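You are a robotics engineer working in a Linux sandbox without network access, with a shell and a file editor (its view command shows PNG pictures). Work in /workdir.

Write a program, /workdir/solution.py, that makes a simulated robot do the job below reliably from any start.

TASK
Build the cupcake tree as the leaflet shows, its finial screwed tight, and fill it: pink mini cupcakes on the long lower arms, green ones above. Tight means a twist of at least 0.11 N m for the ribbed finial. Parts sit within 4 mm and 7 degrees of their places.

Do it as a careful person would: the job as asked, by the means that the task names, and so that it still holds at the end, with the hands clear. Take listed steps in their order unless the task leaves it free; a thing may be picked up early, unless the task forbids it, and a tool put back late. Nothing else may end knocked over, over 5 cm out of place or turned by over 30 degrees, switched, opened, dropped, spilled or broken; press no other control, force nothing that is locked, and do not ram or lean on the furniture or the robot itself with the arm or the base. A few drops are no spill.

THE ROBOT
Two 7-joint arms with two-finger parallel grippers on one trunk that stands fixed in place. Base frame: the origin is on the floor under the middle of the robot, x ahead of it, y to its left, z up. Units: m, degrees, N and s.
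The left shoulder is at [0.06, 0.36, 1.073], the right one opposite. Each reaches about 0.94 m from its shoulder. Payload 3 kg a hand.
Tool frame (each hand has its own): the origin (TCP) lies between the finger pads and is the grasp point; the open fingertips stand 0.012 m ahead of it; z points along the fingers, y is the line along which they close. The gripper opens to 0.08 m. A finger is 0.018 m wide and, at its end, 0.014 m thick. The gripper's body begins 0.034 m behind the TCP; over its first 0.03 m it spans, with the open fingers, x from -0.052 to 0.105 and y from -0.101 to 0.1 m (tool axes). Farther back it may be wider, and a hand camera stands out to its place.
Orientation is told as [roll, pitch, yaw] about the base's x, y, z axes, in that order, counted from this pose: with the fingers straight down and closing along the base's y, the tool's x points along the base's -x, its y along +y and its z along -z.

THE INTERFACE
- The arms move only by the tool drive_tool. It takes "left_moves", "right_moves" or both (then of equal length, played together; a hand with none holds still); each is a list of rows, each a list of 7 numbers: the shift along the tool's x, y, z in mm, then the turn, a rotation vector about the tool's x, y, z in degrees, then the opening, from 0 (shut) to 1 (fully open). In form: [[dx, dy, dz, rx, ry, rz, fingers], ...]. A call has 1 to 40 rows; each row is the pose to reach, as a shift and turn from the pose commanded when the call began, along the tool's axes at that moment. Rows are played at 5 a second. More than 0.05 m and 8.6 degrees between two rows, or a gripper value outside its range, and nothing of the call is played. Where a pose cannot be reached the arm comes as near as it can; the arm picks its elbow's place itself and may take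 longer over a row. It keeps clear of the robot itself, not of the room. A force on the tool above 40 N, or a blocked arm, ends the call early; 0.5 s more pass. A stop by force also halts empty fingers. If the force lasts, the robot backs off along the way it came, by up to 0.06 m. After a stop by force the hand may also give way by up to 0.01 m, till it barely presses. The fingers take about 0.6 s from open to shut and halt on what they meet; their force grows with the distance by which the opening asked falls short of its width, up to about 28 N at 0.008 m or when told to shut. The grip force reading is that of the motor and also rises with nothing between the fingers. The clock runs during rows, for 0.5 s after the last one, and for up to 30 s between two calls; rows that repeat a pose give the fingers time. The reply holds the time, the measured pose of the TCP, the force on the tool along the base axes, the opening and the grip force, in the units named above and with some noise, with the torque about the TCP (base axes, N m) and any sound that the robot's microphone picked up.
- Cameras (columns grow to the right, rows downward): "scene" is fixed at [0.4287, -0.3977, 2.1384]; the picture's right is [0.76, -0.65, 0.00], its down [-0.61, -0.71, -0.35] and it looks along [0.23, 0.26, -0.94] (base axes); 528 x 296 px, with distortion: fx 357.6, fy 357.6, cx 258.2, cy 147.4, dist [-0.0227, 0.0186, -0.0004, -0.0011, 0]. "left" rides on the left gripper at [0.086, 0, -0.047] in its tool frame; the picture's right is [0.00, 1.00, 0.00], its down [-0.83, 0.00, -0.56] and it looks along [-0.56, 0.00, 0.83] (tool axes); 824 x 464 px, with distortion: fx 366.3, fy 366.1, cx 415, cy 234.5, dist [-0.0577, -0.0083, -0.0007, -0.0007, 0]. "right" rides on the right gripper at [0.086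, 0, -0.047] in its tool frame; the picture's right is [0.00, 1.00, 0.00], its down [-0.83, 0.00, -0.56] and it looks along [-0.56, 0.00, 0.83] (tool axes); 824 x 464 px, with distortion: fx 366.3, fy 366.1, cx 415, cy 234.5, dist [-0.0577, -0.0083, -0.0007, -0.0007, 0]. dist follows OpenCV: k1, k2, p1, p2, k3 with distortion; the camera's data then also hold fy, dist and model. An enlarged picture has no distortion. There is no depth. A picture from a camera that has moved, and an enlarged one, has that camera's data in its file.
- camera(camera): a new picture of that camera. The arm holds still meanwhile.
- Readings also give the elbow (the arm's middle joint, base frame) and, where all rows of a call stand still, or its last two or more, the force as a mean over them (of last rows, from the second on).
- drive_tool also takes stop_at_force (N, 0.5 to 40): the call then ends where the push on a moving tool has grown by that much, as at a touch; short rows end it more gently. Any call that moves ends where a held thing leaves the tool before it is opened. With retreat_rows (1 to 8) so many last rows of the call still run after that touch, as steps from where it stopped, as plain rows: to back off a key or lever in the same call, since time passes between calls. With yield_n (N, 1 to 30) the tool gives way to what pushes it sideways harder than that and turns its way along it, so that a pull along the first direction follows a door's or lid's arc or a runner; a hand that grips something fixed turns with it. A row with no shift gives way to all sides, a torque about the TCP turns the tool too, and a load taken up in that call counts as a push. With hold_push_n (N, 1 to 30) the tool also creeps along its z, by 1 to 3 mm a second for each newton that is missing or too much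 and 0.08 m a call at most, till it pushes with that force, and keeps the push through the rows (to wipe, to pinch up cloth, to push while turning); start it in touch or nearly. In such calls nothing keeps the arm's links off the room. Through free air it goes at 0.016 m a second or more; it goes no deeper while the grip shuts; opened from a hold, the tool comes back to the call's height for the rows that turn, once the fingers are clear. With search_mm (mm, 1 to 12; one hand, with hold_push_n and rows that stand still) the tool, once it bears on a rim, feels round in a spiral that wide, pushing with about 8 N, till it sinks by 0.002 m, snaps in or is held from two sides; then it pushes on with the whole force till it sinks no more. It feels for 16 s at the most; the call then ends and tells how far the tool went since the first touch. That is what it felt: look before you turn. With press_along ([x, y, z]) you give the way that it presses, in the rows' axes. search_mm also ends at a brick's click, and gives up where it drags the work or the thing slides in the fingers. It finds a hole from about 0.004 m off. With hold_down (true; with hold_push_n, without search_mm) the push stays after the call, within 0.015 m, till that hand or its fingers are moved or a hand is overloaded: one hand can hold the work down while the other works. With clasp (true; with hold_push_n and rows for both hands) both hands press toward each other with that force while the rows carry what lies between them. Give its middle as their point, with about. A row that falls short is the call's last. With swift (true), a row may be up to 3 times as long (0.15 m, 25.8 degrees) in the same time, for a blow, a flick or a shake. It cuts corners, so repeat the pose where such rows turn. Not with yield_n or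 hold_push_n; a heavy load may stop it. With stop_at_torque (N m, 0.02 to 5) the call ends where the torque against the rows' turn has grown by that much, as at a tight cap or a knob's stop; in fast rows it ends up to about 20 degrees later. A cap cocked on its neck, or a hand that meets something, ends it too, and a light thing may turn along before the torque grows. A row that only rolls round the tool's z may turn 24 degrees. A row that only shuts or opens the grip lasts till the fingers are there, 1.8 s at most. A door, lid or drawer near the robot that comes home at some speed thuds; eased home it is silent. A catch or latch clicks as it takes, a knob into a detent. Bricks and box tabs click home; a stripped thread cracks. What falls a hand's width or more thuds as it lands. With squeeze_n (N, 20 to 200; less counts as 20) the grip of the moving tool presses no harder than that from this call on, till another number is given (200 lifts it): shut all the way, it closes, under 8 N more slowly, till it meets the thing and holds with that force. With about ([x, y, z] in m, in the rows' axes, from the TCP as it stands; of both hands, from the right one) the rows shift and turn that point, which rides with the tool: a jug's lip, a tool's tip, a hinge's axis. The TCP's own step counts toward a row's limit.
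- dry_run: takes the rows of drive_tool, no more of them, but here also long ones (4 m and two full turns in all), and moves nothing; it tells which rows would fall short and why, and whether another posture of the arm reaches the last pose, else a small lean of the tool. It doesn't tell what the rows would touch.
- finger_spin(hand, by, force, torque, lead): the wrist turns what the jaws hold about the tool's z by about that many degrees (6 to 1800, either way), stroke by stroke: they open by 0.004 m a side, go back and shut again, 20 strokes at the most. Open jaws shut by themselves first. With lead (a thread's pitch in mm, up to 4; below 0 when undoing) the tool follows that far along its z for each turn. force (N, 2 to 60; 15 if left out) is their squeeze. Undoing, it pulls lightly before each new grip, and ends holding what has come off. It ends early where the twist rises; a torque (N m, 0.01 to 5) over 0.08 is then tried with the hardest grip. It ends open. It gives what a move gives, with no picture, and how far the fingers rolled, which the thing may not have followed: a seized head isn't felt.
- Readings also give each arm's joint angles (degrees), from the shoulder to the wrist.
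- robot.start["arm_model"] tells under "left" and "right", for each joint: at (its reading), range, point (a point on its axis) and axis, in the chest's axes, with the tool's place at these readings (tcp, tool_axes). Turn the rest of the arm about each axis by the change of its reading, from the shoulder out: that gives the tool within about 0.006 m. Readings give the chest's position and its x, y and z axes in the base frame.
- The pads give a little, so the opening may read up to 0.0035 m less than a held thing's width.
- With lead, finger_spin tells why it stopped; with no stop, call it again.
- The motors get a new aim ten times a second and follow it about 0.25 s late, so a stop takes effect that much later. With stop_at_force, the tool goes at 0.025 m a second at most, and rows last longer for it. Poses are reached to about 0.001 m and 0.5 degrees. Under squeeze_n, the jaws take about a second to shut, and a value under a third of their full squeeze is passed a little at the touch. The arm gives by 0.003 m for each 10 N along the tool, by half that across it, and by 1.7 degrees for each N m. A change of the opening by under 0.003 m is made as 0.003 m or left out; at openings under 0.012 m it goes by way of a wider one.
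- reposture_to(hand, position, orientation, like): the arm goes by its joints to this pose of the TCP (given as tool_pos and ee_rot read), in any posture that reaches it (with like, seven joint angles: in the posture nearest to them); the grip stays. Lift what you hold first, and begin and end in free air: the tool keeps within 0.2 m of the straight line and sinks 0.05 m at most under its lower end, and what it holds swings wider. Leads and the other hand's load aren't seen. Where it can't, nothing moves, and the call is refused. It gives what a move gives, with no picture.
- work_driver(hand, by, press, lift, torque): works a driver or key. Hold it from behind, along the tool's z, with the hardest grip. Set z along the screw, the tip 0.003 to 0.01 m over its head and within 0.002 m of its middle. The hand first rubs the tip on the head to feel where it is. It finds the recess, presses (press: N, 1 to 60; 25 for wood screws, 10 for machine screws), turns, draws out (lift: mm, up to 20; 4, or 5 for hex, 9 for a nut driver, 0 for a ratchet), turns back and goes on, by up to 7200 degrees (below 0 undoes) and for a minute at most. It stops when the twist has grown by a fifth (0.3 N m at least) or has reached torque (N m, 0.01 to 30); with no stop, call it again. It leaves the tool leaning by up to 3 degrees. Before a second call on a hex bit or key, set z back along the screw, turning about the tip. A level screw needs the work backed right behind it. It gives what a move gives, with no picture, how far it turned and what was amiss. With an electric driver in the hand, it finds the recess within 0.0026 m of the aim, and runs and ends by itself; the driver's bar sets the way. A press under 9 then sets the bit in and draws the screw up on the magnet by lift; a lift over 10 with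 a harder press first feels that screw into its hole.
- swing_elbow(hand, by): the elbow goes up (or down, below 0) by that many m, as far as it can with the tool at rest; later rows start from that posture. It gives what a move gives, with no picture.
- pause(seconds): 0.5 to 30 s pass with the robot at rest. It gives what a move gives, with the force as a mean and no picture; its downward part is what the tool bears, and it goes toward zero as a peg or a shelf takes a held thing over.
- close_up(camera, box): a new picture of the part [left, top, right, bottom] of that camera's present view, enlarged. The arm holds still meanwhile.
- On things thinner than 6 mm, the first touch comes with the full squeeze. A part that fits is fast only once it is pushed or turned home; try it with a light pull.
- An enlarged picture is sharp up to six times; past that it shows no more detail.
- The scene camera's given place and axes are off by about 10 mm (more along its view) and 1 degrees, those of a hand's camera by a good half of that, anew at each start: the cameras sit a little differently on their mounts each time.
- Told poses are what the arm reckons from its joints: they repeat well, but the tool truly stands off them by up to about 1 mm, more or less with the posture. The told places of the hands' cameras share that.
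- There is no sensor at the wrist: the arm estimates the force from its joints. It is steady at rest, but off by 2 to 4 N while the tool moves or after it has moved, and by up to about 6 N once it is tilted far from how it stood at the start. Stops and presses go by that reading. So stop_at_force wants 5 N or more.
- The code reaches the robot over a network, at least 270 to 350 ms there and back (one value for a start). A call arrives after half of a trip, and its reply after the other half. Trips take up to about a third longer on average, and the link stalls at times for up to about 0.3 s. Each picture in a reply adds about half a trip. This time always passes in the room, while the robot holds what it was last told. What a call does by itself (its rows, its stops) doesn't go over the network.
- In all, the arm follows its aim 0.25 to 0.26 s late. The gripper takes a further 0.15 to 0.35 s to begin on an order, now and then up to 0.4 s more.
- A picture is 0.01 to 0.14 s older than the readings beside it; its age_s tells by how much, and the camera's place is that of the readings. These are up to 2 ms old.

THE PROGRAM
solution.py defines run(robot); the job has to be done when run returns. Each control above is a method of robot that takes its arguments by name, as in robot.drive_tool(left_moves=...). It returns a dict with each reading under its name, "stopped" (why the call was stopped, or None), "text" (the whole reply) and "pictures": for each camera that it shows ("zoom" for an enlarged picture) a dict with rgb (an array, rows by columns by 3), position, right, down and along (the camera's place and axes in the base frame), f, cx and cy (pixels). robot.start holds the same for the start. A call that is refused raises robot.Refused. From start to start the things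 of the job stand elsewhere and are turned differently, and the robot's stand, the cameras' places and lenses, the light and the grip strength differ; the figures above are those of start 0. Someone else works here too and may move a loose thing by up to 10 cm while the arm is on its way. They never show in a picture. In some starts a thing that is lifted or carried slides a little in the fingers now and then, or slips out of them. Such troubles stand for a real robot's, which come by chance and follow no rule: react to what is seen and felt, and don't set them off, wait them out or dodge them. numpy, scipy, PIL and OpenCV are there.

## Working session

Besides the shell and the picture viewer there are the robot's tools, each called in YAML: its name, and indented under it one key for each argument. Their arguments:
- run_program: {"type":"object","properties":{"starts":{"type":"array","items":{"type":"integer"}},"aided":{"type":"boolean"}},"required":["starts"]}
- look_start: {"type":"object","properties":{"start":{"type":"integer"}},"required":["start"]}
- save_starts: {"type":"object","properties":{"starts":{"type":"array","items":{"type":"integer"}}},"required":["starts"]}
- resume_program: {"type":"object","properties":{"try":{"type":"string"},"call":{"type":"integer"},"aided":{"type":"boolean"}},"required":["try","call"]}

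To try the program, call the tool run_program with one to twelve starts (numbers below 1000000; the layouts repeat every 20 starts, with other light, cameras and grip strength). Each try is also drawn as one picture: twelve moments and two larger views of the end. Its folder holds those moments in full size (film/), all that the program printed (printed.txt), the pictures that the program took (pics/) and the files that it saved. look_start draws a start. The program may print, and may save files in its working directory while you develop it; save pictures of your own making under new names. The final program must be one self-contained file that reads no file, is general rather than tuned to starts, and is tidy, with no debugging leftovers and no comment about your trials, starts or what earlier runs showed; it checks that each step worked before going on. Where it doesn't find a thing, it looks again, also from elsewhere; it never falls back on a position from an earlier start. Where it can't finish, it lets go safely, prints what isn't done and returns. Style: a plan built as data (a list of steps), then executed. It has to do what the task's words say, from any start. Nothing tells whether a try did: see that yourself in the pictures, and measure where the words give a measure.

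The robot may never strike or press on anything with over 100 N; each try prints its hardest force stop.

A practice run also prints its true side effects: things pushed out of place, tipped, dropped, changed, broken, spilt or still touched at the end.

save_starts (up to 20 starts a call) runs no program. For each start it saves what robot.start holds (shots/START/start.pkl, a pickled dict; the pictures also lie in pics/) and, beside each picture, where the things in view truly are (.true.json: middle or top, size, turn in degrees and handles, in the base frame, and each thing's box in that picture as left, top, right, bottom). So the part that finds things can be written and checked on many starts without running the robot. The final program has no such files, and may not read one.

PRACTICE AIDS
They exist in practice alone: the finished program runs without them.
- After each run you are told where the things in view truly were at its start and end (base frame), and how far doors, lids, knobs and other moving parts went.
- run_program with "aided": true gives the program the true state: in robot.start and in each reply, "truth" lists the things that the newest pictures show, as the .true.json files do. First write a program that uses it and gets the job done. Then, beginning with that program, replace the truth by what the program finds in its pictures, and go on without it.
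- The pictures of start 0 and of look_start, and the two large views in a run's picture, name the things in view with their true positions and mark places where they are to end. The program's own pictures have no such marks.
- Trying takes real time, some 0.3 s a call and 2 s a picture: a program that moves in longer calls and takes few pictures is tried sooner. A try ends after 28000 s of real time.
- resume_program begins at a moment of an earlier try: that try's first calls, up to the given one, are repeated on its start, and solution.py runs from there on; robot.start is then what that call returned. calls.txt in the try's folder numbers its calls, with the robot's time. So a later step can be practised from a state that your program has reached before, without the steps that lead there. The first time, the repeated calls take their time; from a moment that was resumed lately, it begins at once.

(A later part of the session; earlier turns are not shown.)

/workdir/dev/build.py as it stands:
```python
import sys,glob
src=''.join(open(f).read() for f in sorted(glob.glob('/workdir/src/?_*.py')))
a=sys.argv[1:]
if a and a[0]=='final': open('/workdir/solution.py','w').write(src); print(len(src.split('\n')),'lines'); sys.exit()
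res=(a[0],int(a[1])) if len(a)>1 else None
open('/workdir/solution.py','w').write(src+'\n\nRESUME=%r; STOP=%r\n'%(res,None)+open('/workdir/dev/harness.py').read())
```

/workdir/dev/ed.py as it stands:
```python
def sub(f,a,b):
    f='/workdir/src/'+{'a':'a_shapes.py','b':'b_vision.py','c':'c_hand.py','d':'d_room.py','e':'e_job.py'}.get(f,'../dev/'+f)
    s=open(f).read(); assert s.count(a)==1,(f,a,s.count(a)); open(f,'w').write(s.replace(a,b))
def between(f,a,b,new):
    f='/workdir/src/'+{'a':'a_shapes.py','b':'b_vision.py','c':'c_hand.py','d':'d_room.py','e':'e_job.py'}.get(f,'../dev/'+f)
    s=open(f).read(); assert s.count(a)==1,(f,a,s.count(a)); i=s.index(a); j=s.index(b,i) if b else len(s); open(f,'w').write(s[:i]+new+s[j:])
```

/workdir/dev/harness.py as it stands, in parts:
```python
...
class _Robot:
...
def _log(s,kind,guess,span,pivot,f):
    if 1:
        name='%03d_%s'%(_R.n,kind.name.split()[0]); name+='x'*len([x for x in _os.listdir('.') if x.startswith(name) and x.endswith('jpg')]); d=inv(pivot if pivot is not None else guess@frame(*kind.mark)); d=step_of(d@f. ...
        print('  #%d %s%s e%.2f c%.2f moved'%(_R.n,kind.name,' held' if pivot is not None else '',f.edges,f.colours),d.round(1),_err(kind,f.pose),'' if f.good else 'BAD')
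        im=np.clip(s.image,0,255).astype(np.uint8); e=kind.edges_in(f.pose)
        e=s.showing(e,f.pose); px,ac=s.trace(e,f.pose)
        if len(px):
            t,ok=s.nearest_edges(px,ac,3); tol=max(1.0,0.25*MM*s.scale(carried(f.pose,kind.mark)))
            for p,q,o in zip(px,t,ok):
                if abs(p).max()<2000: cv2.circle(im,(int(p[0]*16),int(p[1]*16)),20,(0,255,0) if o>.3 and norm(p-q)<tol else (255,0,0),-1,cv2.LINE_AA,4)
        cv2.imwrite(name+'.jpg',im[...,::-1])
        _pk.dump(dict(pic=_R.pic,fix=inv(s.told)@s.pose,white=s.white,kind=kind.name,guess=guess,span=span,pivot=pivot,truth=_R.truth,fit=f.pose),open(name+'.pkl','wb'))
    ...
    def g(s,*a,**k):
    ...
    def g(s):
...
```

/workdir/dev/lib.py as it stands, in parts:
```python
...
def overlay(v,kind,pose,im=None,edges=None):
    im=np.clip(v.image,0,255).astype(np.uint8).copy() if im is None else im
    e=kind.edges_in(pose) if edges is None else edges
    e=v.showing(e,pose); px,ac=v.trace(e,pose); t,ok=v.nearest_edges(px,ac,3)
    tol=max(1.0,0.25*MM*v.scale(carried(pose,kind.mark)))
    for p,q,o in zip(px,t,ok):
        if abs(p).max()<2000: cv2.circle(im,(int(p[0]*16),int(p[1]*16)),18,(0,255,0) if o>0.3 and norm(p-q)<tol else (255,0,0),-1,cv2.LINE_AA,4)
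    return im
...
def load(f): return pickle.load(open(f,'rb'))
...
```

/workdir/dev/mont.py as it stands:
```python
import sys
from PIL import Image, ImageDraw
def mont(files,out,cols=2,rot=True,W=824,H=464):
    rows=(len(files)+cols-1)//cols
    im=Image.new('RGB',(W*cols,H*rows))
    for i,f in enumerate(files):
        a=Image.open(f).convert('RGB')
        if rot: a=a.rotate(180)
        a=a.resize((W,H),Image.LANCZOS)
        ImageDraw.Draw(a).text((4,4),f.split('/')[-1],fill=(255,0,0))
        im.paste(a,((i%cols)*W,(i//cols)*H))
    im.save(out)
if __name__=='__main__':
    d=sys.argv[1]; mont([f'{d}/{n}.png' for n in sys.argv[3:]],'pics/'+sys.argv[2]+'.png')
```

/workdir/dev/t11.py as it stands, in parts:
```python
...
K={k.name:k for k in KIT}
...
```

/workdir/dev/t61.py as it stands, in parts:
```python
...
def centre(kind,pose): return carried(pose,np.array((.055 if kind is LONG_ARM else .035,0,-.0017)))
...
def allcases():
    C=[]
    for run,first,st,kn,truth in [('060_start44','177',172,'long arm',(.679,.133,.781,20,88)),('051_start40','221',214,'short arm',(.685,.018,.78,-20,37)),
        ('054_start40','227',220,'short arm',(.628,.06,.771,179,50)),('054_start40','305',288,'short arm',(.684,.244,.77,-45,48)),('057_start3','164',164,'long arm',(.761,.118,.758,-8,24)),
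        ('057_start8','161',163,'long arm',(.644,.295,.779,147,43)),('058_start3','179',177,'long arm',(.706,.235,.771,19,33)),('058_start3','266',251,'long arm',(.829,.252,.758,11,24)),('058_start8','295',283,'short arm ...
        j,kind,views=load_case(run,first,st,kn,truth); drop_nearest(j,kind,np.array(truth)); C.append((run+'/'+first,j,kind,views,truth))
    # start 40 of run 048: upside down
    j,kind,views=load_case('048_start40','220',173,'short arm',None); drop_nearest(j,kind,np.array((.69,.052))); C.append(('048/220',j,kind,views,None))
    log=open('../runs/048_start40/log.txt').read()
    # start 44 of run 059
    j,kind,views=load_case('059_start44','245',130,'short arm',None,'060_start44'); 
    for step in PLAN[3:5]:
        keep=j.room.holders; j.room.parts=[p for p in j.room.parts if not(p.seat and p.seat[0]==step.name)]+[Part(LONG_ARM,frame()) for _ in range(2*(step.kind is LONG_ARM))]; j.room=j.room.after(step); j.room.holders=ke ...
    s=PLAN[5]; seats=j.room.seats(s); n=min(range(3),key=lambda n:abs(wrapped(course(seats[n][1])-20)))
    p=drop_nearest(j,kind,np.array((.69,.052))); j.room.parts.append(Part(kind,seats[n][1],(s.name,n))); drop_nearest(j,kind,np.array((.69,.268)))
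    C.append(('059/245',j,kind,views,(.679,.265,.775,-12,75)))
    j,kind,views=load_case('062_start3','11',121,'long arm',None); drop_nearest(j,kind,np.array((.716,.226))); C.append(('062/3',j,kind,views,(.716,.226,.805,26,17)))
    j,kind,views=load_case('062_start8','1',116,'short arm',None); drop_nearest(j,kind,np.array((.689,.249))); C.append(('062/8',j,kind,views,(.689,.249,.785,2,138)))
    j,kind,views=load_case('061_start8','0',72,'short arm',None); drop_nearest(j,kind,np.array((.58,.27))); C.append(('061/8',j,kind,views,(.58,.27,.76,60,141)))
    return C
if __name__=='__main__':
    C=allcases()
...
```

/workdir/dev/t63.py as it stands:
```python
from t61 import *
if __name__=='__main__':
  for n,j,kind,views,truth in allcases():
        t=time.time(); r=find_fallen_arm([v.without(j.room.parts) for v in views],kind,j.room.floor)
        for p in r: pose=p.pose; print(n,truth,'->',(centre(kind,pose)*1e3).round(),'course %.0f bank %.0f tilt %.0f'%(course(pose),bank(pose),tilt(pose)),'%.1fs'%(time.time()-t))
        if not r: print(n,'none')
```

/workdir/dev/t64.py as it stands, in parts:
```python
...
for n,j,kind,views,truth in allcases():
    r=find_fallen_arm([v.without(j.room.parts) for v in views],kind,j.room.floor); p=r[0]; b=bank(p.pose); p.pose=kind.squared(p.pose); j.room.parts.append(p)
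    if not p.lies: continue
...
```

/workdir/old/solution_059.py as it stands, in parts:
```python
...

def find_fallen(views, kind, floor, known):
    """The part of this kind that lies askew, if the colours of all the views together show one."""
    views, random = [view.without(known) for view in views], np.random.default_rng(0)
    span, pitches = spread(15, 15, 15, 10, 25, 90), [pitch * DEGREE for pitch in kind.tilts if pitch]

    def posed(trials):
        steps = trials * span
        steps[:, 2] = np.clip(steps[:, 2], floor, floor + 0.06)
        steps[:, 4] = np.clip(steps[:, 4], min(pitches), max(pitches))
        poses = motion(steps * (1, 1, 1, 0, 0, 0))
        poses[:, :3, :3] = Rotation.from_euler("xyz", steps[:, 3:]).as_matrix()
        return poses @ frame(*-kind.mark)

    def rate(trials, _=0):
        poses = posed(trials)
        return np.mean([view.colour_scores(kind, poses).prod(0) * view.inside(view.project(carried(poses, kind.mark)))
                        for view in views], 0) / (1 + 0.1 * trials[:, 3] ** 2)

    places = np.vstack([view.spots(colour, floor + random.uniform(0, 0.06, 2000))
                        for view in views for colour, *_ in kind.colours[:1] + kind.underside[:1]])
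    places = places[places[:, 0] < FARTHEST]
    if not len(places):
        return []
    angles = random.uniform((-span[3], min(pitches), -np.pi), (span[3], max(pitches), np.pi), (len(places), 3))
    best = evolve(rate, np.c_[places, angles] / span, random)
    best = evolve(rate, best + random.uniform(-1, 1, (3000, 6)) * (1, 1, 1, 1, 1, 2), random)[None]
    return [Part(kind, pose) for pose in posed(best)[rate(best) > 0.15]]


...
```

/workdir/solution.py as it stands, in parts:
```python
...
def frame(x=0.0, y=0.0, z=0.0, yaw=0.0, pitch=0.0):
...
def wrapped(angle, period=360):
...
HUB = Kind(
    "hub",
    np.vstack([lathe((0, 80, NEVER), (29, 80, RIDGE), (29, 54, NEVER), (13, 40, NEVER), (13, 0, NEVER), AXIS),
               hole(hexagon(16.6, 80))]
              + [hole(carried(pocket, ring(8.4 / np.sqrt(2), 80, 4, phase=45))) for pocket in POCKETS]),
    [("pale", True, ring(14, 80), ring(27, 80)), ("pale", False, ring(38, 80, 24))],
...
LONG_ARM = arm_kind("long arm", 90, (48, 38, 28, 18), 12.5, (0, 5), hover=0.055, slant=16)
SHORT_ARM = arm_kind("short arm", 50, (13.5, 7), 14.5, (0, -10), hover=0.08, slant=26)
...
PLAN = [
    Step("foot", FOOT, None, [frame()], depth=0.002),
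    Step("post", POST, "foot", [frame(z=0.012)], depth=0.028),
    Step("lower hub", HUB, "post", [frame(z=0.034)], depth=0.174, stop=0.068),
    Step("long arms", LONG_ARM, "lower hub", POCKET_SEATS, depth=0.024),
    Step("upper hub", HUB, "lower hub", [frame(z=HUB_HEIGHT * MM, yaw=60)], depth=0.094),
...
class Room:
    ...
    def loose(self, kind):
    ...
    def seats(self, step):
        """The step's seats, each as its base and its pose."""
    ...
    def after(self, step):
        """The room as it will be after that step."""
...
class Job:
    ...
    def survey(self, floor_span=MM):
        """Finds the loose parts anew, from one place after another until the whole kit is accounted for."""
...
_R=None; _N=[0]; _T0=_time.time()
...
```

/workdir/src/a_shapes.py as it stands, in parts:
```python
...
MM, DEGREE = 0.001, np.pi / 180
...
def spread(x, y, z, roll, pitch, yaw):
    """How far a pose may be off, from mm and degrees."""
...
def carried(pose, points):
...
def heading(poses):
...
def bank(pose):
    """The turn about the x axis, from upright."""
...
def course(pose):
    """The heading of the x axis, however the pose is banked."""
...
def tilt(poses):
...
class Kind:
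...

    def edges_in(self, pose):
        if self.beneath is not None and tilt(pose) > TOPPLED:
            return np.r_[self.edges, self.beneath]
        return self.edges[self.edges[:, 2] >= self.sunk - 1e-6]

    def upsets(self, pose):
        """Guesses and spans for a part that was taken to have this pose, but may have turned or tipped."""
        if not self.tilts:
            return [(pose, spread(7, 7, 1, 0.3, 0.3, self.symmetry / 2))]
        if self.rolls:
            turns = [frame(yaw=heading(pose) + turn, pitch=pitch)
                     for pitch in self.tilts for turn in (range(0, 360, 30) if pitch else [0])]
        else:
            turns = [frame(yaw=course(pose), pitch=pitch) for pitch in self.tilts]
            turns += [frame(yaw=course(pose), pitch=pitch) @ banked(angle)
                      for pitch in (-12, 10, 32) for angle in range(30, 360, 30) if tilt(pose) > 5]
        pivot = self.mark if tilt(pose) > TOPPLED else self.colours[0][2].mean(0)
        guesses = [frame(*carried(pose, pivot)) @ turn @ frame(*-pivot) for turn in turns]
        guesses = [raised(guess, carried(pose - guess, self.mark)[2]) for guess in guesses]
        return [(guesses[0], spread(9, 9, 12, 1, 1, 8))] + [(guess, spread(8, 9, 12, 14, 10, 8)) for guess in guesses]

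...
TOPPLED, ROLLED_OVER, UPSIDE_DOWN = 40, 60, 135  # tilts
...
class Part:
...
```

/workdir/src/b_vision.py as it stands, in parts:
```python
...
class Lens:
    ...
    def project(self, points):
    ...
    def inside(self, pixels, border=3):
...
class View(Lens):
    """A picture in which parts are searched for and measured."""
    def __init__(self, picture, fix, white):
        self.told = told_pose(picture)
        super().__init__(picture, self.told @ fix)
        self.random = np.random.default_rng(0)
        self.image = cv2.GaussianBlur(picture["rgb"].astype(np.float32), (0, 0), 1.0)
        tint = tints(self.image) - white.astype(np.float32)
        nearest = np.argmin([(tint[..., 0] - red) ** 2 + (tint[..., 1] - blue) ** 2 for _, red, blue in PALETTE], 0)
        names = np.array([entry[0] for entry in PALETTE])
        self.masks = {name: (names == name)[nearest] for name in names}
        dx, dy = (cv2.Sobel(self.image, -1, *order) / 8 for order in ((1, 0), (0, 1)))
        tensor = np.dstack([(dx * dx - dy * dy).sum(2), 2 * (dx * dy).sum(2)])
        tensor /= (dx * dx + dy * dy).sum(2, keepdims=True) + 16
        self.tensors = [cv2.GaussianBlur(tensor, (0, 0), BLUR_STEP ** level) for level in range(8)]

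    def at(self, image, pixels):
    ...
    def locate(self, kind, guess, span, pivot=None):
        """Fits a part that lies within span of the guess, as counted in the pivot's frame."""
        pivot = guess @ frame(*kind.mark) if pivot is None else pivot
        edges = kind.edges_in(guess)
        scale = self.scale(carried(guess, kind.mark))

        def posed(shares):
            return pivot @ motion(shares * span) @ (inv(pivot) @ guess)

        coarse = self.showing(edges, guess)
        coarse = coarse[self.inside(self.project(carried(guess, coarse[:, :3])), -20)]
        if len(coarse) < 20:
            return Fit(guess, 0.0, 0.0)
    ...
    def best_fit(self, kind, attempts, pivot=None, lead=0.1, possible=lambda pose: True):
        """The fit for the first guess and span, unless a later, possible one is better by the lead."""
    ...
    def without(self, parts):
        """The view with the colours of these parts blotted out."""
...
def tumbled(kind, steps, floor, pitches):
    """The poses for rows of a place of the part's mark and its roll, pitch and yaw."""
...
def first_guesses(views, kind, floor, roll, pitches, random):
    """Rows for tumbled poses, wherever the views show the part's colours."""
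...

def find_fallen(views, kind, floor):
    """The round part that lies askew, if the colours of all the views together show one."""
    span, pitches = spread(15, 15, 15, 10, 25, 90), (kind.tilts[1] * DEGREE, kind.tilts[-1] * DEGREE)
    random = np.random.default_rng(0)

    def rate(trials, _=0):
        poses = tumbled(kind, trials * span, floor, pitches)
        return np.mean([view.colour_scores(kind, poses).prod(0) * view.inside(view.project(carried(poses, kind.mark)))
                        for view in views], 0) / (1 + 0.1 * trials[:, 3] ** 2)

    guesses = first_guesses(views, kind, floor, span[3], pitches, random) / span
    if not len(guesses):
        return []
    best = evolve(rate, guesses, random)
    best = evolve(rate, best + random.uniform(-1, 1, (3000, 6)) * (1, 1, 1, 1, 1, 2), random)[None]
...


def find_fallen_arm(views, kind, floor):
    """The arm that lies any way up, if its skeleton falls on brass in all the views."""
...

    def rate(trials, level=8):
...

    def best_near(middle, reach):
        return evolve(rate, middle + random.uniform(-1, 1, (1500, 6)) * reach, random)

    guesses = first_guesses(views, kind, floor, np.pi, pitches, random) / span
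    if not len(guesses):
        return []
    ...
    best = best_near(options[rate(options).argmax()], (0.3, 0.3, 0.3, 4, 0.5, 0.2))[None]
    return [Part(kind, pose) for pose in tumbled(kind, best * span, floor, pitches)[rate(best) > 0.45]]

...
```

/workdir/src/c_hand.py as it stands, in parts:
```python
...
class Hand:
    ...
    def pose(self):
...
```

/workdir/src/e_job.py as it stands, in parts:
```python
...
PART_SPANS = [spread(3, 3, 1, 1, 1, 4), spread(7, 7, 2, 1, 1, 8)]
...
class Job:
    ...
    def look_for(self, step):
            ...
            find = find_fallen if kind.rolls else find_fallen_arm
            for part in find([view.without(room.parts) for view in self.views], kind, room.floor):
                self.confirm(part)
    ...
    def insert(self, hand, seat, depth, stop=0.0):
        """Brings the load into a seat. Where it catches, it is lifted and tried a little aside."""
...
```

```bash
cd /workdir/dev; sed -i "s/'062_start3','11',121/'062_start3','140',121/; s/'062_start8','1',116/'062_start8','123',116/; s/'061_start8','0',72/'061_start8','071',73/" t61.py; python3 t63.py > /tmp/o63.txt &
cat > t65.py <<'E'
from t61 import *
import sys
# refit saved close-ups, starting from what the skeleton search or the log gave
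def refit(f,guess,j,name):
    d=load(f); v=View(d['pic'],d['fix'],d['white']); kind=K[d['kind']]; p=Part(kind,d['guess'] if guess is None else guess)
    attempts=[(p.pose,s) for s in PART_SPANS]+kind.upsets(p.pose); t=time.time()
    fit=v.best_fit(kind,attempts); print(name,'guess bank %.0f'%bank(p.pose),'-> e%.2f c%.2f n%d'%fit[1:],(centre(kind,fit.pose)*1e3).round(),'course %.0f bank %.0f tilt %.0f'%(course(fit.pose),bank(fit.pose),tilt(fit.pose)),'%.0fs'%(time.time()-t),flush=True)
    cv2.imwrite('/tmp/r_%s.jpg'%name,overlay(v,kind,fit.pose)[...,::-1]); return fit.pose
R='../runs/'
p=refit(R+'062_start8/117_short.pkl',None,None,'a')
for n,c in ((119,'b'),(120,'c'),(122,'d')): refit(R+'062_start8/%d_short.pkl'%n,p,None,c)
fs=sorted(glob.glob(R+'061_start8/0[78]*_short.pkl')); print([f[-13:] for f in fs])
for f,c in zip([fs[1],fs[-3],fs[-1]],'efg'): refit(f,None,None,c)
refit(R+'058_start8/325_short.pkl',None,None,'h')
refit(R+'058_start8/323_short.pkl',None,None,'i')
E
python3 t65.py; wait; cat /tmp/o63.txt; python3 -c "
from mont import mont
mont(['/tmp/r_%s.jpg'%c for c in 'abcdefghi'],'/tmp/m.png',cols=3,W=560,H=315)"
```

```text
a guess bank 115 -> e0.58 c1.00 n234 [690. 249. 785.] course 1 bank 138 tilt 137 6s
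b guess bank 138 -> e0.65 c0.72 n232 [690. 250. 785.] course 1 bank 138 tilt 137 6s
c guess bank 138 -> e0.59 c0.96 n232 [690. 249. 785.] course 1 bank 138 tilt 137 25s
d guess bank 138 -> e0.63 c1.00 n313 [689. 235. 787.] course 18 bank 126 tilt 122 54s
['074_short.pkl', '077_short.pkl', '079_short.pkl', '082_short.pkl', '083_short.pkl', '086_short.pkl']
e guess bank 149 -> e0.19 c0.07 n247 [575. 278. 773.] course 50 bank 149 tilt 148 82s
f guess bank 146 -> e0.63 c1.00 n223 [573. 271. 767.] course 58 bank 152 tilt 143 6s
g guess bank 147 -> e0.63 c1.00 n222 [573. 272. 767.] course 58 bank 152 tilt 143 6s
h guess bank -17 -> e0.76 c1.00 n263 [730. 260. 763.] course -173 bank -52 tilt 53 6s
i guess bank -17 -> e0.71 c0.96 n279 [730. 260. 762.] course -173 bank -52 tilt 53 6s
```

View /tmp/m.png

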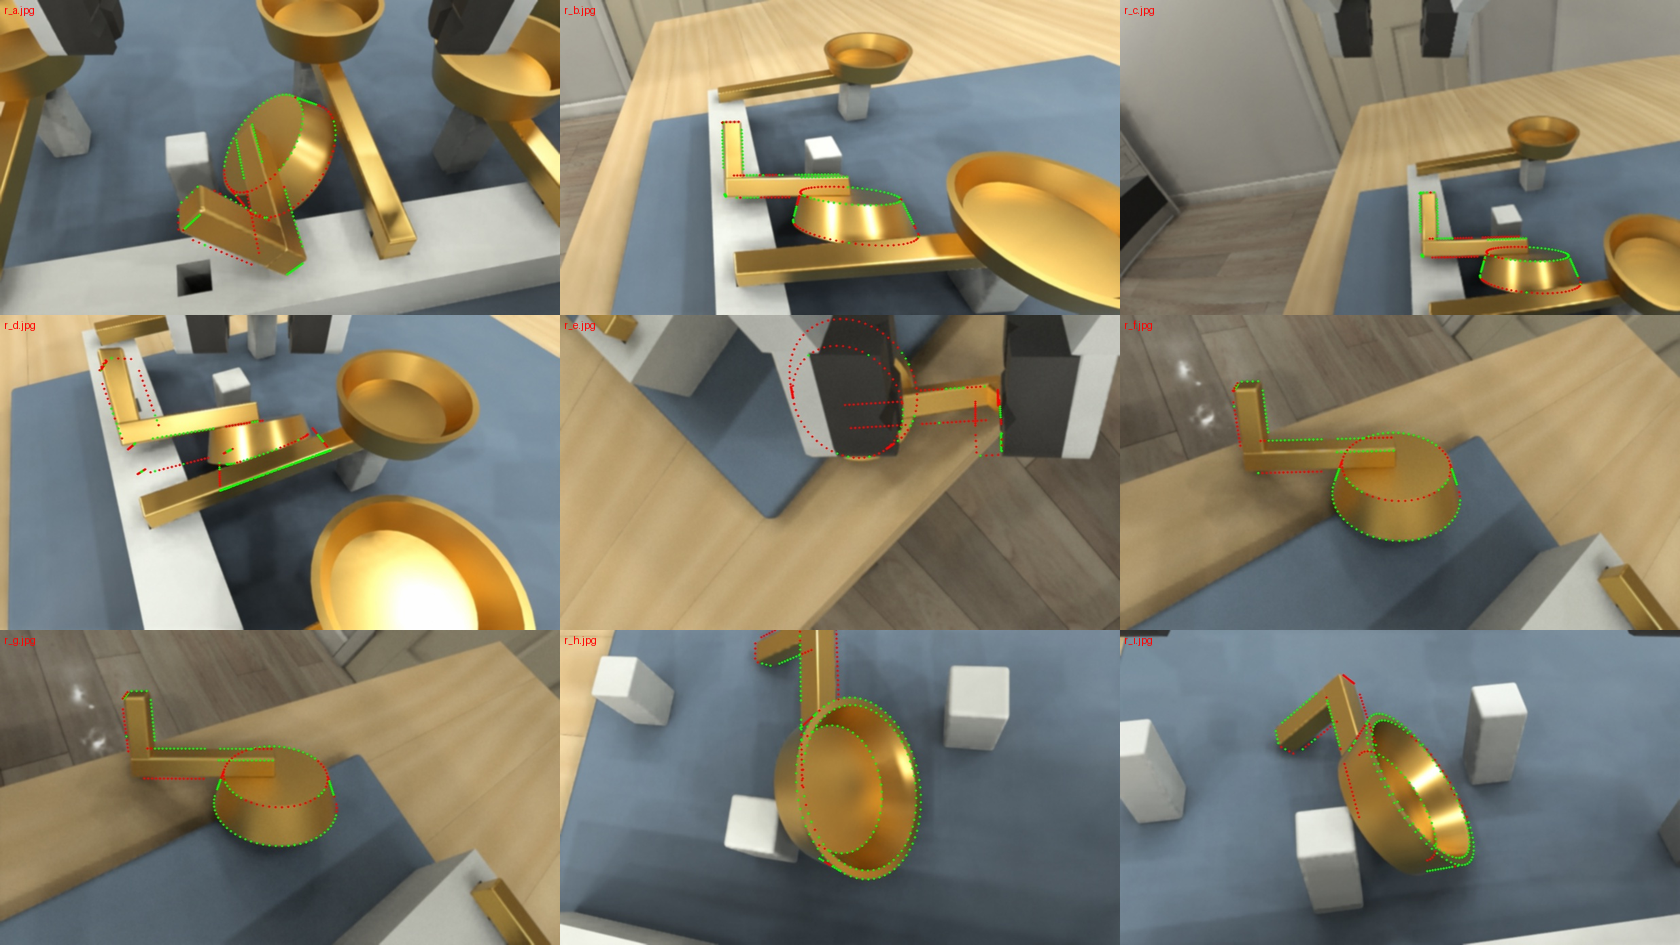

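```bash
cd /workdir/dev; PYTHONPATH=. python3 - <<'E'
from ed import *
between('a','    def edges_in(self, pose):','    def upsets(self','''    def seen_in(self, pose):
        """The kind as a camera sees it in that pose."""
        if self.skeleton is None or tilt(pose) < TOPPLED:
            return self
        seen = copy(self)
        seen.edges, seen.sunk = np.r_[self.edges, self.beneath], -np.inf
        seen.colours = [("brass", True, self.skeleton * MM)]
        return seen

''')
sub('b','''        edges = kind.edges_in(guess)
''','''        kind = kind.seen_in(guess)
        edges = kind.edges[kind.edges[:, 2] >= kind.sunk - 1e-6]
''')
s=open('t61.py').read().replace("C.append(","yield (").replace("    C=[]\n","").replace("    return C\n","")
open('t61.py','w').write(s)
E
sed -i 's/e=kind.edges_in(f.pose)/kk=kind.seen_in(f.pose); e=kk.edges[kk.edges[:,2]>=kk.sunk-1e-6]/' harness.py; sed -i 's/e=kind.edges_in(pose) if/kind=kind.seen_in(pose); e=kind.edges[kind.edges[:,2]>=kind.sunk-1e-6] if/' lib.py
python3 t63.py > /tmp/o63.txt 2>&1 &
python3 t65.py; wait; cat /tmp/o63.txt
```

```text
a guess bank 115 -> e0.58 c0.97 n234 [690. 249. 785.] course 1 bank 138 tilt 137 6s
b guess bank 138 -> e0.65 c0.92 n232 [690. 250. 785.] course 1 bank 138 tilt 137 6s
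c guess bank 138 -> e0.60 c0.89 n220 [690. 250. 785.] course -2 bank 137 tilt 137 6s
d guess bank 138 -> e0.67 c0.95 n216 [689. 249. 786.] course 1 bank 137 tilt 136 6s
['074_short.pkl', '077_short.pkl', '079_short.pkl', '082_short.pkl', '083_short.pkl', '086_short.pkl']
e guess bank 149 -> e0.19 c0.41 n247 [575. 278. 773.] course 50 bank 149 tilt 148 6s
f guess bank 146 -> e0.63 c1.00 n223 [573. 271. 767.] course 58 bank 152 tilt 143 6s
g guess bank 147 -> e0.62 c1.00 n222 [573. 272. 767.] course 58 bank 152 tilt 143 6s
h guess bank -17 -> e0.76 c0.94 n263 [730. 260. 763.] course -173 bank -52 tilt 53 6s
i guess bank -17 -> e0.71 c0.89 n279 [730. 260. 762.] course -173 bank -52 tilt 53 6s
060_start44/177 (0.679, 0.133, 0.781, 20, 88) -> [677. 131. 781.] course 21 bank 91 tilt 91 1.6s
051_start40/221 (0.685, 0.018, 0.78, -20, 37) -> [684.  14. 759.] course -22 bank -36 tilt 39 1.6s
054_start40/227 (0.628, 0.06, 0.771, 179, 50) -> [627.  59. 771.] course 180 bank -17 tilt 49 1.7s
054_start40/305 (0.684, 0.244, 0.77, -45, 48) -> [685. 244. 772.] course -33 bank 17 tilt 57 1.6s
057_start3/164 (0.761, 0.118, 0.758, -8, 24) -> [761. 116. 759.] course -7 bank 15 tilt 22 1.7s
057_start8/161 (0.644, 0.295, 0.779, 147, 43) -> [640. 297. 781.] course 142 bank -31 tilt 55 1.7s
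058_start3/179 (0.706, 0.235, 0.771, 19, 33) -> [707. 234. 771.] course 19 bank 8 tilt 32 1.7s
058_start3/266 (0.829, 0.252, 0.758, 11, 24) -> [830. 252. 759.] course 12 bank 20 tilt 25 1.8s
058_start8/295 (0.727, 0.259, 0.762, -176, 52) -> [725. 258. 766.] course -177 bank -54 tilt 54 1.8s
048/220 None -> [660.  -7. 771.] course 18 bank -170 tilt 170 1.8s
059/245 (0.679, 0.265, 0.775, -12, 75) -> [678. 264. 775.] course -10 bank 64 tilt 69 1.7s
062/3 (0.716, 0.226, 0.805, 26, 17) -> [768. 250. 786.] course 139 bank -53 tilt 61 1.9s
062/8 (0.689, 0.249, 0.785, 2, 138) -> [687. 255. 784.] course 11 bank 114 tilt 112 1.7s
061/8 (0.58, 0.27, 0.76, 60, 141) -> [592. 291. 788.] course 61 bank 170 tilt 124 1.7s
```

```bash
cd /workdir/dev; PYTHONPATH=. python3 - <<'E'
from ed import *
sub('b','def find_fallen(views, kind, floor):','def find_fallen(views, kind, floor, known):')
sub('b','''    random = np.random.default_rng(0)

    def rate(trials, _=0):''','''    views, random = [view.without(known) for view in views], np.random.default_rng(0)

    def rate(trials, _=0):''')
between('b','def find_fallen_arm(','    def best_near','''def find_fallen_arm(views, kind, floor, known):
    """The arm that lies any way up, if its skeleton falls on brass in all the views.

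    Brass where a known part is seen counts half.
    """
    span, pitches, random = spread(15, 15, 15, 45, 20, 45), (-35 * DEGREE, 55 * DEGREE), np.random.default_rng(0)
    views = [view.without(parts) for parts in (known, []) for view in views]
    to_brass = [cv2.distanceTransform(np.uint8(~view.masks["brass"]), cv2.DIST_L2, 3) for view in views]

    def rate(trials, level=8):
        points, near, seen = carried(tumbled(kind, trials * span, floor, pitches), kind.skeleton * MM), 0, 0
        for view, distances in zip(views, to_brass):
            pixels = view.project(points)
            near += np.exp(-view.at(distances, pixels) / (1 + 8 * 0.6 ** level)) * view.inside(pixels)
            seen += view.inside(pixels)
        lowest, highest = np.quantile(points[..., 2] - floor, (0, 1), axis=1)
        aloft = np.maximum(lowest - 0.006, 0) + np.maximum(highest - 0.06, 0)
        return (near / np.maximum(seen, 4)).mean(1) * (lowest > -0.005) - 2 * aloft

''')
sub('b','guesses = first_guesses(views, kind, floor, np.pi,','guesses = first_guesses(views[:len(views) // 2], kind, floor, np.pi,')
sub('b','rate(best) > 0.45','rate(best) > 0.55')
sub('e','find([view.without(room.parts) for view in self.views], kind, room.floor)','find(self.views, kind, room.floor, room.parts)')
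E
sed -i 's/find_fallen_arm(\[v.without(j.room.parts) for v in views\],kind,j.room.floor)/find_fallen_arm(views,kind,j.room.floor,j.room.parts)/' t63.py t64.py; python3 t63.py
```

```text
060_start44/177 (0.679, 0.133, 0.781, 20, 88) -> [677. 131. 780.] course 22 bank 90 tilt 90 3.3s
051_start40/221 (0.685, 0.018, 0.78, -20, 37) -> [684.  14. 759.] course -22 bank -36 tilt 40 3.3s
054_start40/227 (0.628, 0.06, 0.771, 179, 50) -> [627.  59. 770.] course 176 bank -21 tilt 50 3.3s
054_start40/305 (0.684, 0.244, 0.77, -45, 48) -> [685. 242. 773.] course -38 bank 6 tilt 55 3.2s
057_start3/164 (0.761, 0.118, 0.758, -8, 24) -> [762. 116. 759.] course -8 bank 15 tilt 23 3.3s
057_start8/161 (0.644, 0.295, 0.779, 147, 43) -> [643. 296. 778.] course 147 bank -23 tilt 44 3.2s
058_start3/179 (0.706, 0.235, 0.771, 19, 33) -> [708. 234. 773.] course 20 bank 8 tilt 34 3.0s
058_start3/266 (0.829, 0.252, 0.758, 11, 24) -> [830. 251. 760.] course 12 bank 20 tilt 25 3.1s
058_start8/295 (0.727, 0.259, 0.762, -176, 52) -> [726. 258. 765.] course -178 bank -55 tilt 55 3.1s
048/220 None -> [660.  -6. 771.] course 19 bank -173 tilt 173 3.3s
059/245 (0.679, 0.265, 0.775, -12, 75) -> [678. 264. 776.] course -9 bank 66 tilt 70 3.1s
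062/3 (0.716, 0.226, 0.805, 26, 17) -> [767. 250. 787.] course 137 bank -53 tilt 60 3.4s
062/8 (0.689, 0.249, 0.785, 2, 138) -> [690. 253. 781.] course 12 bank 118 tilt 115 3.1s
061/8 (0.58, 0.27, 0.76, 60, 141) -> [575. 273. 771.] course 59 bank 153 tilt 152 3.1s
```

```bash
cd /workdir; python3 dev/build.py 060_start44 130; cat >> solution.py <<'E'

STOP=6
_work0=Job.work; _first=[True]
def _work1(j):
    if _first[0]:
        _first[0]=False; j.survey()
        for h in j.hands: h.readings=_R.start; h.aim=h.pose; h.load=None; h.opening=h.width
        keep=j.room.holders
        for step in PLAN[3:5]:
            j.room.parts=[p for p in j.room.parts if not(p.seat and p.seat[0]==step.name)]+[Part(LONG_ARM,frame()) for _ in range(2*(step.kind is LONG_ARM))]
            if step.kind is HUB: j.room.loose(HUB)
            j.room=j.room.after(step)
        j.room.holders=keep
        s=PLAN[5]; seats=j.room.seats(s); n=min(range(3),key=lambda n:abs(wrapped(course(seats[n][1])-20)))
        j.room.parts.remove(min(j.room.loose(SHORT_ARM),key=lambda p:p.pose[1,3])); j.room.parts.append(Part(SHORT_ARM,seats[n][1],(s.name,n)))
    _work0(j)
Job.work=_work1
E
```

```text
(no output)
```

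resume_program:
  try: "059_start44"
  call: 210

```text
start 44: the program ran to its end; ended at 874 s after 222 calls; force stops 0; side effects: none; picture: runs/063_start44/film.png
truly, at the start (base frame, m): cupcake tree foot middle [0.795, -0.05, 0.77], turned -60.0 degrees; six-sided post middle [0.855, -0.21, 0.858], turned -90.0 degrees; arm hub middle [0.655, -0.19, 0.79], turned -90.0 degrees; long cup arm middle [0.71, 0.322, 0.778], turned 0.0 degrees; pink mini cupcake middle [0.655, -0.272, 0.774], turned -90.0 degrees; long cup arm middle [0.71, 0.214, 0.778], turned 0.0 degrees; pink mini cupcake middle [0.655, -0.347, 0.774], turned -90.0 degrees; long cup arm middle [0.71, 0.106, 0.778], turned 0.0 degrees; pink mini cupcake middle [0.655, -0.422, 0.774], turned -90.0 degrees; arm hub middle [0.743, -0.19, 0.79], turned -90.0 degrees; short cup arm middle [0.69, 0.268, 0.778], turned 0.0 degrees; green mini cupcake middle [0.73, -0.272, 0.774], turned -90.0 degrees; short cup arm middle [0.69, 0.16, 0.778], turned 0.0 degrees; green mini cupcake middle [0.73, -0.347, 0.774], turned -90.0 degrees; short cup arm middle [0.69, 0.052, 0.778], turned 0.0 degrees; green mini cupcake middle [0.73, -0.422, 0.774], turned -90.0 degrees
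truly, at the end (base frame, m): cupcake tree foot middle [0.751, -0.061, 0.77], turned -40.0 degrees; six-sided post middle [0.751, -0.062, 0.866], turned -100.0 degrees; arm hub middle [0.751, -0.061, 0.836], turned -40.0 degrees; long cup arm middle [0.765, 0.013, 0.873], turned 80.0 degrees; pink mini cupcake middle [0.655, -0.272, 0.774], turned -90.0 degrees; long cup arm middle [0.68, -0.087, 0.873], turned -160.0 degrees; pink mini cupcake middle [0.655, -0.347, 0.774], turned -90.0 degrees; long cup arm middle [0.809, -0.11, 0.873], turned -40.0 degrees; pink mini cupcake middle [0.655, -0.422, 0.774], turned -90.0 degrees; arm hub middle [0.752, -0.062, 0.916], turned -100.0 degrees; short cup arm middle [0.741, -0.117, 0.954], turned -100.0 degrees; green mini cupcake middle [0.73, -0.272, 0.774], turned -90.0 degrees; short cup arm middle [0.709, -0.026, 0.954], turned 140.0 degrees; green mini cupcake middle [0.73, -0.347, 0.774], turned -90.0 degrees; short cup arm middle [0.804, -0.043, 0.954], turned 20.0 degrees; green mini cupcake middle [0.73, -0.422, 0.774], turned -90.0 degrees
Note stand_up #158 short arm [689. 241. 772.] tilt 82 heading -86
Note stood #175 [856. 156. 771.] tilt 26
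Setback: the short arm does not sit in the left hand as it should
Setback: the short arm does not sit in the left hand as it should
Setback: the short arm does not go in
calls 352 time 873.9 cpu 99 wall 1217
```

```bash
cd /workdir; grep -v "survey floor" runs/063_start44/log.txt | cut -c1-135 | tail -n +8 | head -120
```

```text
  pick left short arm [651.88 269.9  797.86] yaw -6 lean -0
  #160 short arm e0.50 c0.78 moved [  1.4   5.1  -0.8 -20.1  -0.8   1.2]  
  #165 feel 8 N False off [-0.44 -0.15  0.36] F [ 0.4 -0.4  0.4] J7 -35 model 2
  holds w 0.0072 f 36.4 J [-123.  -46.  122.  106.   52.   64.  -32.]
  #169 feel 6 N False off [-0.1   0.24  0.86] F [ 1.3  1.  -1. ] J7 -27 model 20
  #174 short arm e0.72 c1.00 moved [-9.2 -4.7 -2.2 -0.3 -0.4 -2.3]  
  #175 short arm e0.66 c1.00 moved [-0.1  0.2 -0.  -0.9 -0.   0.4]  
Note stood #175 [856. 156. 771.] tilt 26
== short arms call 173 t 508
  #177 hub e0.90 c0.92 moved [-1.3  1.7  0.1 -0.7  0.3 -2. ]  
  pick left short arm [804.5  172.06 774.11] yaw -17 lean -35
  #179 short arm e0.70 c0.92 moved [  0.3   0.    0.1  -0.8  -0.1 -11.2]  
  #183 feel 8 N False off [0.19 0.38 0.59] F [2.  0.8 0.1] J7 -43 model -15
  holds w 0.0070 f 36.3 J [-132.  -74.  116.   67.   73.   68.  -42.]
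  #186 short arm held e0.54 c0.56 moved [ 0.   0.4 -3.1  0.2  7.6  0.1]  
  #189 short arm held e0.46 c0.56 moved [ 0.1 -0.   0.   0.2 -0.   0.1]  
  #193 drive_tool F [1.9, 1.1, -3.2] w 0.007 stopped in row 2 (left hand): the force on the tool changed by as much as was asked; the c
  #193 feel 6 N True off [ 1.01 -0.14 23.85] F [ 1.9  1.1 -3.2] J7 -98 model -67
  #194 drive_tool F [0.8, 0.3, -3.0] w 0.007 stopped in row 2 (left hand): the force on the tool changed by as much as was asked; the c
  #194 feel 9 N True off [ 0.16 -0.06 22.48] F [ 0.8  0.3 -3. ] J7 -98 model -67
  #196 short arm held e0.34 c0.52 moved [ 0.1 -0.   0.2 -0.   0.2  0.1]  BAD
Setback: the short arm does not sit in the left hand as it should
  #196 holds_load True
  #199 short arm held e0.51 c0.56 moved [ 1.2  0.1 -0.6  0.4  0.4  0.4]  
  #201 drive_tool F [0.7, 0.1, -2.0] w 0.007 stopped in row 3 (left hand): the force on the tool changed by as much as was asked; the c
  #201 feel 6 N True off [ 2.91 -0.52  6.8 ] F [ 0.7  0.1 -2. ] J7 -52 model -16
  #210 short arm e0.84 c1.00 moved [ 0.7 -3.7 -0.   7.9 -0.1  3.1]  
== short arms call 209 t 593
  #212 hub e0.88 c0.92 moved [ 0.4 -0.2 -0.2 -0.  -0.   0. ]  
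  pick left short arm [807.19 177.23 773.12] yaw -27 lean -35
  #214 short arm e0.75 c1.00 moved [ 0.2 -1.5  0.   4.7 -0.  -0.6]  
  #219 feel 8 N False off [-0.26  0.16 -0.74] F [0.8 0.7 0.9] J7 -41 model -14
  holds w 0.0070 f 35.9 J [-130.  -74.  116.   68.   71.   64.  -41.]
  #222 short arm held e0.60 c0.56 moved [ 0.7 -0.4 -3.7  0.1  7.1  0.3]  
  #225 short arm held e0.52 c0.52 moved [0.2 0.1 0.6 0.1 0.3 0.2]  
  #228 drive_tool F [0.5, 0.9, -2.9] w 0.007 stopped in row 2 (left hand): the force on the tool changed by as much as was asked; the c
  #228 feel 6 N True off [ 0.03 -0.44 22.42] F [ 0.5  0.9 -2.9] J7 -98 model -67
  #229 drive_tool F [1.7, 0.9, -3.0] w 0.007 stopped in row 2 (left hand): the force on the tool changed by as much as was asked; the c
  #229 feel 9 N True off [ 0.38 -0.17 22.1 ] F [ 1.7  0.9 -3. ] J7 -98 model -67
  #231 short arm held e0.44 c0.52 moved [ 3.8 -0.   5.1  0.1  6.3  0. ]  
  #234 drive_tool F [1.2, 1.1, 1.0] w 0.007 stopped in row 1 (left hand): the force on the tool changed by as much as was asked; the co
  #234 feel 6 N True off [ 0.1  -0.08 29.92] F [1.2 1.1 1. ] J7 -101 model -67
  #236 short arm held e0.36 c0.47 moved [-0.   0.  -0.4  0.  -0.4  0.1]  BAD
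Setback: the short arm does not sit in the left hand as it should
  #236 holds_load True
  #239 feel 6 N False off [-0.1 -1.3  0.9] F [-0.7  1.3  4.1] J7 -41 model -14
  #248 short arm e0.84 c1.00 moved [ 0.2 -1.5 -0.  -1.8  0.1 -0.3]  
== short arms call 247 t 676
  #250 hub e0.87 c0.92 moved [-0.1 -0.1  0.1 -0.   0.   0.6]  
  pick left short arm [806.89 175.74 772.97] yaw -27 lean -35
  #252 short arm e0.74 c0.92 moved [-0.2  0.   0.1  0.1 -0.  -0.4]  
  #256 feel 8 N False off [-0.05 -0.37  0.  ] F [0.5 0.9 0. ] J7 -41 model -13
  holds w 0.0070 f 35.7 J [-130.  -75.  115.   68.   72.   66.  -41.]
  #259 short arm held e0.45 c0.61 moved [ 0.6 -0.1 -3.6  0.2  7.1  0.1]  
  #262 short arm held e0.42 c0.56 moved [-0.3 -0.2  0.7  0.3  0.9  0.1]  
  #266 drive_tool F [0.6, 2.2, -1.7] w 0.007 stopped in row 2 (left hand): the force on the tool changed by as much as was asked; the c
  #266 feel 6 N True off [ 0.64  0.77 23.34] F [ 0.6  2.2 -1.7] J7 -98 model -66
  #267 drive_tool F [0.7, 2.3, -2.6] w 0.007 stopped in row 2 (left hand): the force on the tool changed by as much as was asked; the c
  #267 feel 9 N True off [ 0.47 -0.23 23.06] F [ 0.7  2.3 -2.6] J7 -98 model -66
  #269 short arm held e0.40 c0.52 moved [ 3.2  0.3  5.5 -0.6  6.2  1.2]  
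  #272 drive_tool F [1.0, 3.0, -1.7] w 0.007 stopped in row 1 (left hand): the force on the tool changed by as much as was asked; the c
  #272 feel 6 N True off [ 0.82  0.72 32.9 ] F [ 1.   3.  -1.7] J7 -103 model -67
  #274 short arm held e0.38 c0.56 moved [ 0.1  0.  -0.  -0.1 -0.3  0.1]  
  #276 drive_tool F [2.4, 4.5, -2.9] w 0.007 stopped in row 1 (left hand): the force on the tool changed by as much as was asked; the c
  #276 feel 6 N True off [ 0.95  0.67 33.48] F [ 2.4  4.5 -2.9] J7 -102 model -64
  #278 short arm held e0.38 c0.56 moved [ 0.   0.1 -0.2 -0.1 -0.  -0. ]  
  #282 drive_tool F [1.1, 1.8, 1.8] w 0.007 stopped in row 1 (left hand): the force on the tool changed by as much as was asked; the co
  #282 feel 6 N True off [ 0.4  -0.25 38.6 ] F [1.1 1.8 1.8] J7 -104 model -70
  #284 short arm held e0.47 c0.56 moved [ 0.6  0.  -0.3 -0.2  0.  -0. ]  
  #288 drive_tool F [0.0, -0.6, -0.1] w 0.007 stopped in row 1 (left hand): the force on the tool changed by as much as was asked; the 
  #288 feel 6 N True off [ 0.32  0.56 40.59] F [ 0.  -0.6 -0.1] J7 -103 model -69
  #290 short arm held e0.46 c0.54 moved [ 0.4  0.  -0.2 -0.  -0.2 -0. ]  
  #294 drive_tool F [1.2, 0.9, 0.1] w 0.007 stopped in row 1 (left hand): the force on the tool changed by as much as was asked; the co
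  #294 feel 6 N True off [-0.56 -0.65 39.86] F [1.2 0.9 0.1] J7 -102 model -63
Setback: the short arm does not go in
  #295 holds_load True
  #298 drive_tool F [0.3, 0.5, 1.5] w 0.007 stopped in row 4 (left hand): the force on the tool changed by as much as was asked; the co
  #298 feel 6 N True off [-1.   2.4  1.6] F [0.3 0.5 1.5] J7 -41 model -13
  #299 feel 6 N False off [ 0.6 -0.5  1.5] F [0.9 2.4 2.7] J7 -40 model -13
  #308 short arm e0.83 c1.00 moved [ 0.6 -0.3  0.2 -0.   0.1  0.5]  
== short arms call 307 t 777
  #310 hub e0.90 c0.92 moved [-0.2 -0.5  0.1  0.  -0.2 -1.3]  
  pick left short arm [807.09 175.16 773.11] yaw -27 lean -35
  #312 short arm e0.74 c1.00 moved [-0.  -0.3  0.1  0.1 -0.1 -0.3]  
  #317 feel 8 N False off [-0.29 -0.17  0.1 ] F [ 0.2  1.4 -0.4] J7 -41 model -14
  holds w 0.0070 f 36.2 J [-130.  -75.  114.   68.   73.   66.  -41.]
  #320 short arm held e0.60 c0.56 moved [ 0.8  0.2 -3.9  0.2  7.6  0.1]  
  #323 short arm held e0.51 c0.56 moved [-0.1  0.   1.4  0.2  0.7  0. ]  
  #325 drive_tool F [2.4, 2.6, -3.5] w 0.007 stopped in row 2 (left hand): the force on the tool changed by as much as was asked; the c
  #325 feel 6 N True off [ 0.31  0.3  19.64] F [ 2.4  2.6 -3.5] J7 -99 model -68
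  #326 drive_tool F [0.7, -0.5, 0.5] w 0.007 stopped in row 1 (left hand): the force on the tool changed by as much as was asked; the c
  #326 feel 9 N True off [-0.05 -0.77  8.13] F [ 0.7 -0.5  0.5] J7 -100 model -67
  #329 short arm e0.79 c0.96 moved [ 0.8 -0.4 -0.9  0.1  1.4  0.2]  
== short arms call 328 t 822
  #332 hub e0.76 c0.92 moved [ 0.2  1.2 -0.4  0.2 -0.1  0.2]  
  pick right short arm [652.69 159.16 780.46] yaw 1 lean -10
  #335 short arm e0.85 c1.00 moved [ 2.2  0.4  0.8 -0.2 -0.2 -0.7]  
  #339 feel 8 N False off [-0.57 -0.31 -0.79] F [ 1.5 -0.6 -2.2] J7 54 model 40
  holds w 0.0070 f 36.3 J [ 31.  58.  17.  62. -26.  56.  53.]
  #342 short arm held e0.83 c1.00 moved [-0.  -0.  -0.6  0.  -0.9  0. ]  
  #345 short arm held e0.78 c1.00 moved [-0.1 -0.1 -0.5 -0.1 -0.7  0. ]  
  #348 drive_tool F [1.1, 0.6, -0.5] w 0.007 stopped in row 2 (right hand): the force on the tool changed by as much as was asked; the 
  #348 feel 6 N True off [-0.32 -0.07  7.32] F [ 1.1  0.6 -0.5] J7 -102 model -114
  #351 short arm e0.91 c1.00 moved [ 0.7 -0.1 -0.4  0.7  1.2  0.1]  
The tree is built and filled.
```

```bash
cd /workdir; python3 -c "
import sys,glob; sys.path.insert(0,'dev')
from mont import mont
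f=['runs/063_start44/%d_short.jpg'%n for n in (214,222,225,231,323,342)]
mont(f,'/tmp/m.png',cols=3,W=600,H=338)"; python3 - <<'E'
import sys; sys.path.insert(0,'/workdir/dev')
import os; os.chdir('/workdir/dev')
from lib import *
for n in (222,225,342):
    d=load('../runs/063_start44/%d_short.pkl'%n); g=inv(d['fit'])@d['pivot']; print(n,(g[:3,3]*1e3).round(1),np.degrees(np.arcsin(g[2,0])).round(1),heading(g).round())
E
```

```text
222 [10.3 -0.1 14.5] 42.4 -0.0
225 [10.5 -0.2 14. ] 42.7 -1.0
342 [13.  -0.2 14.7] 9.2 -0.0
```

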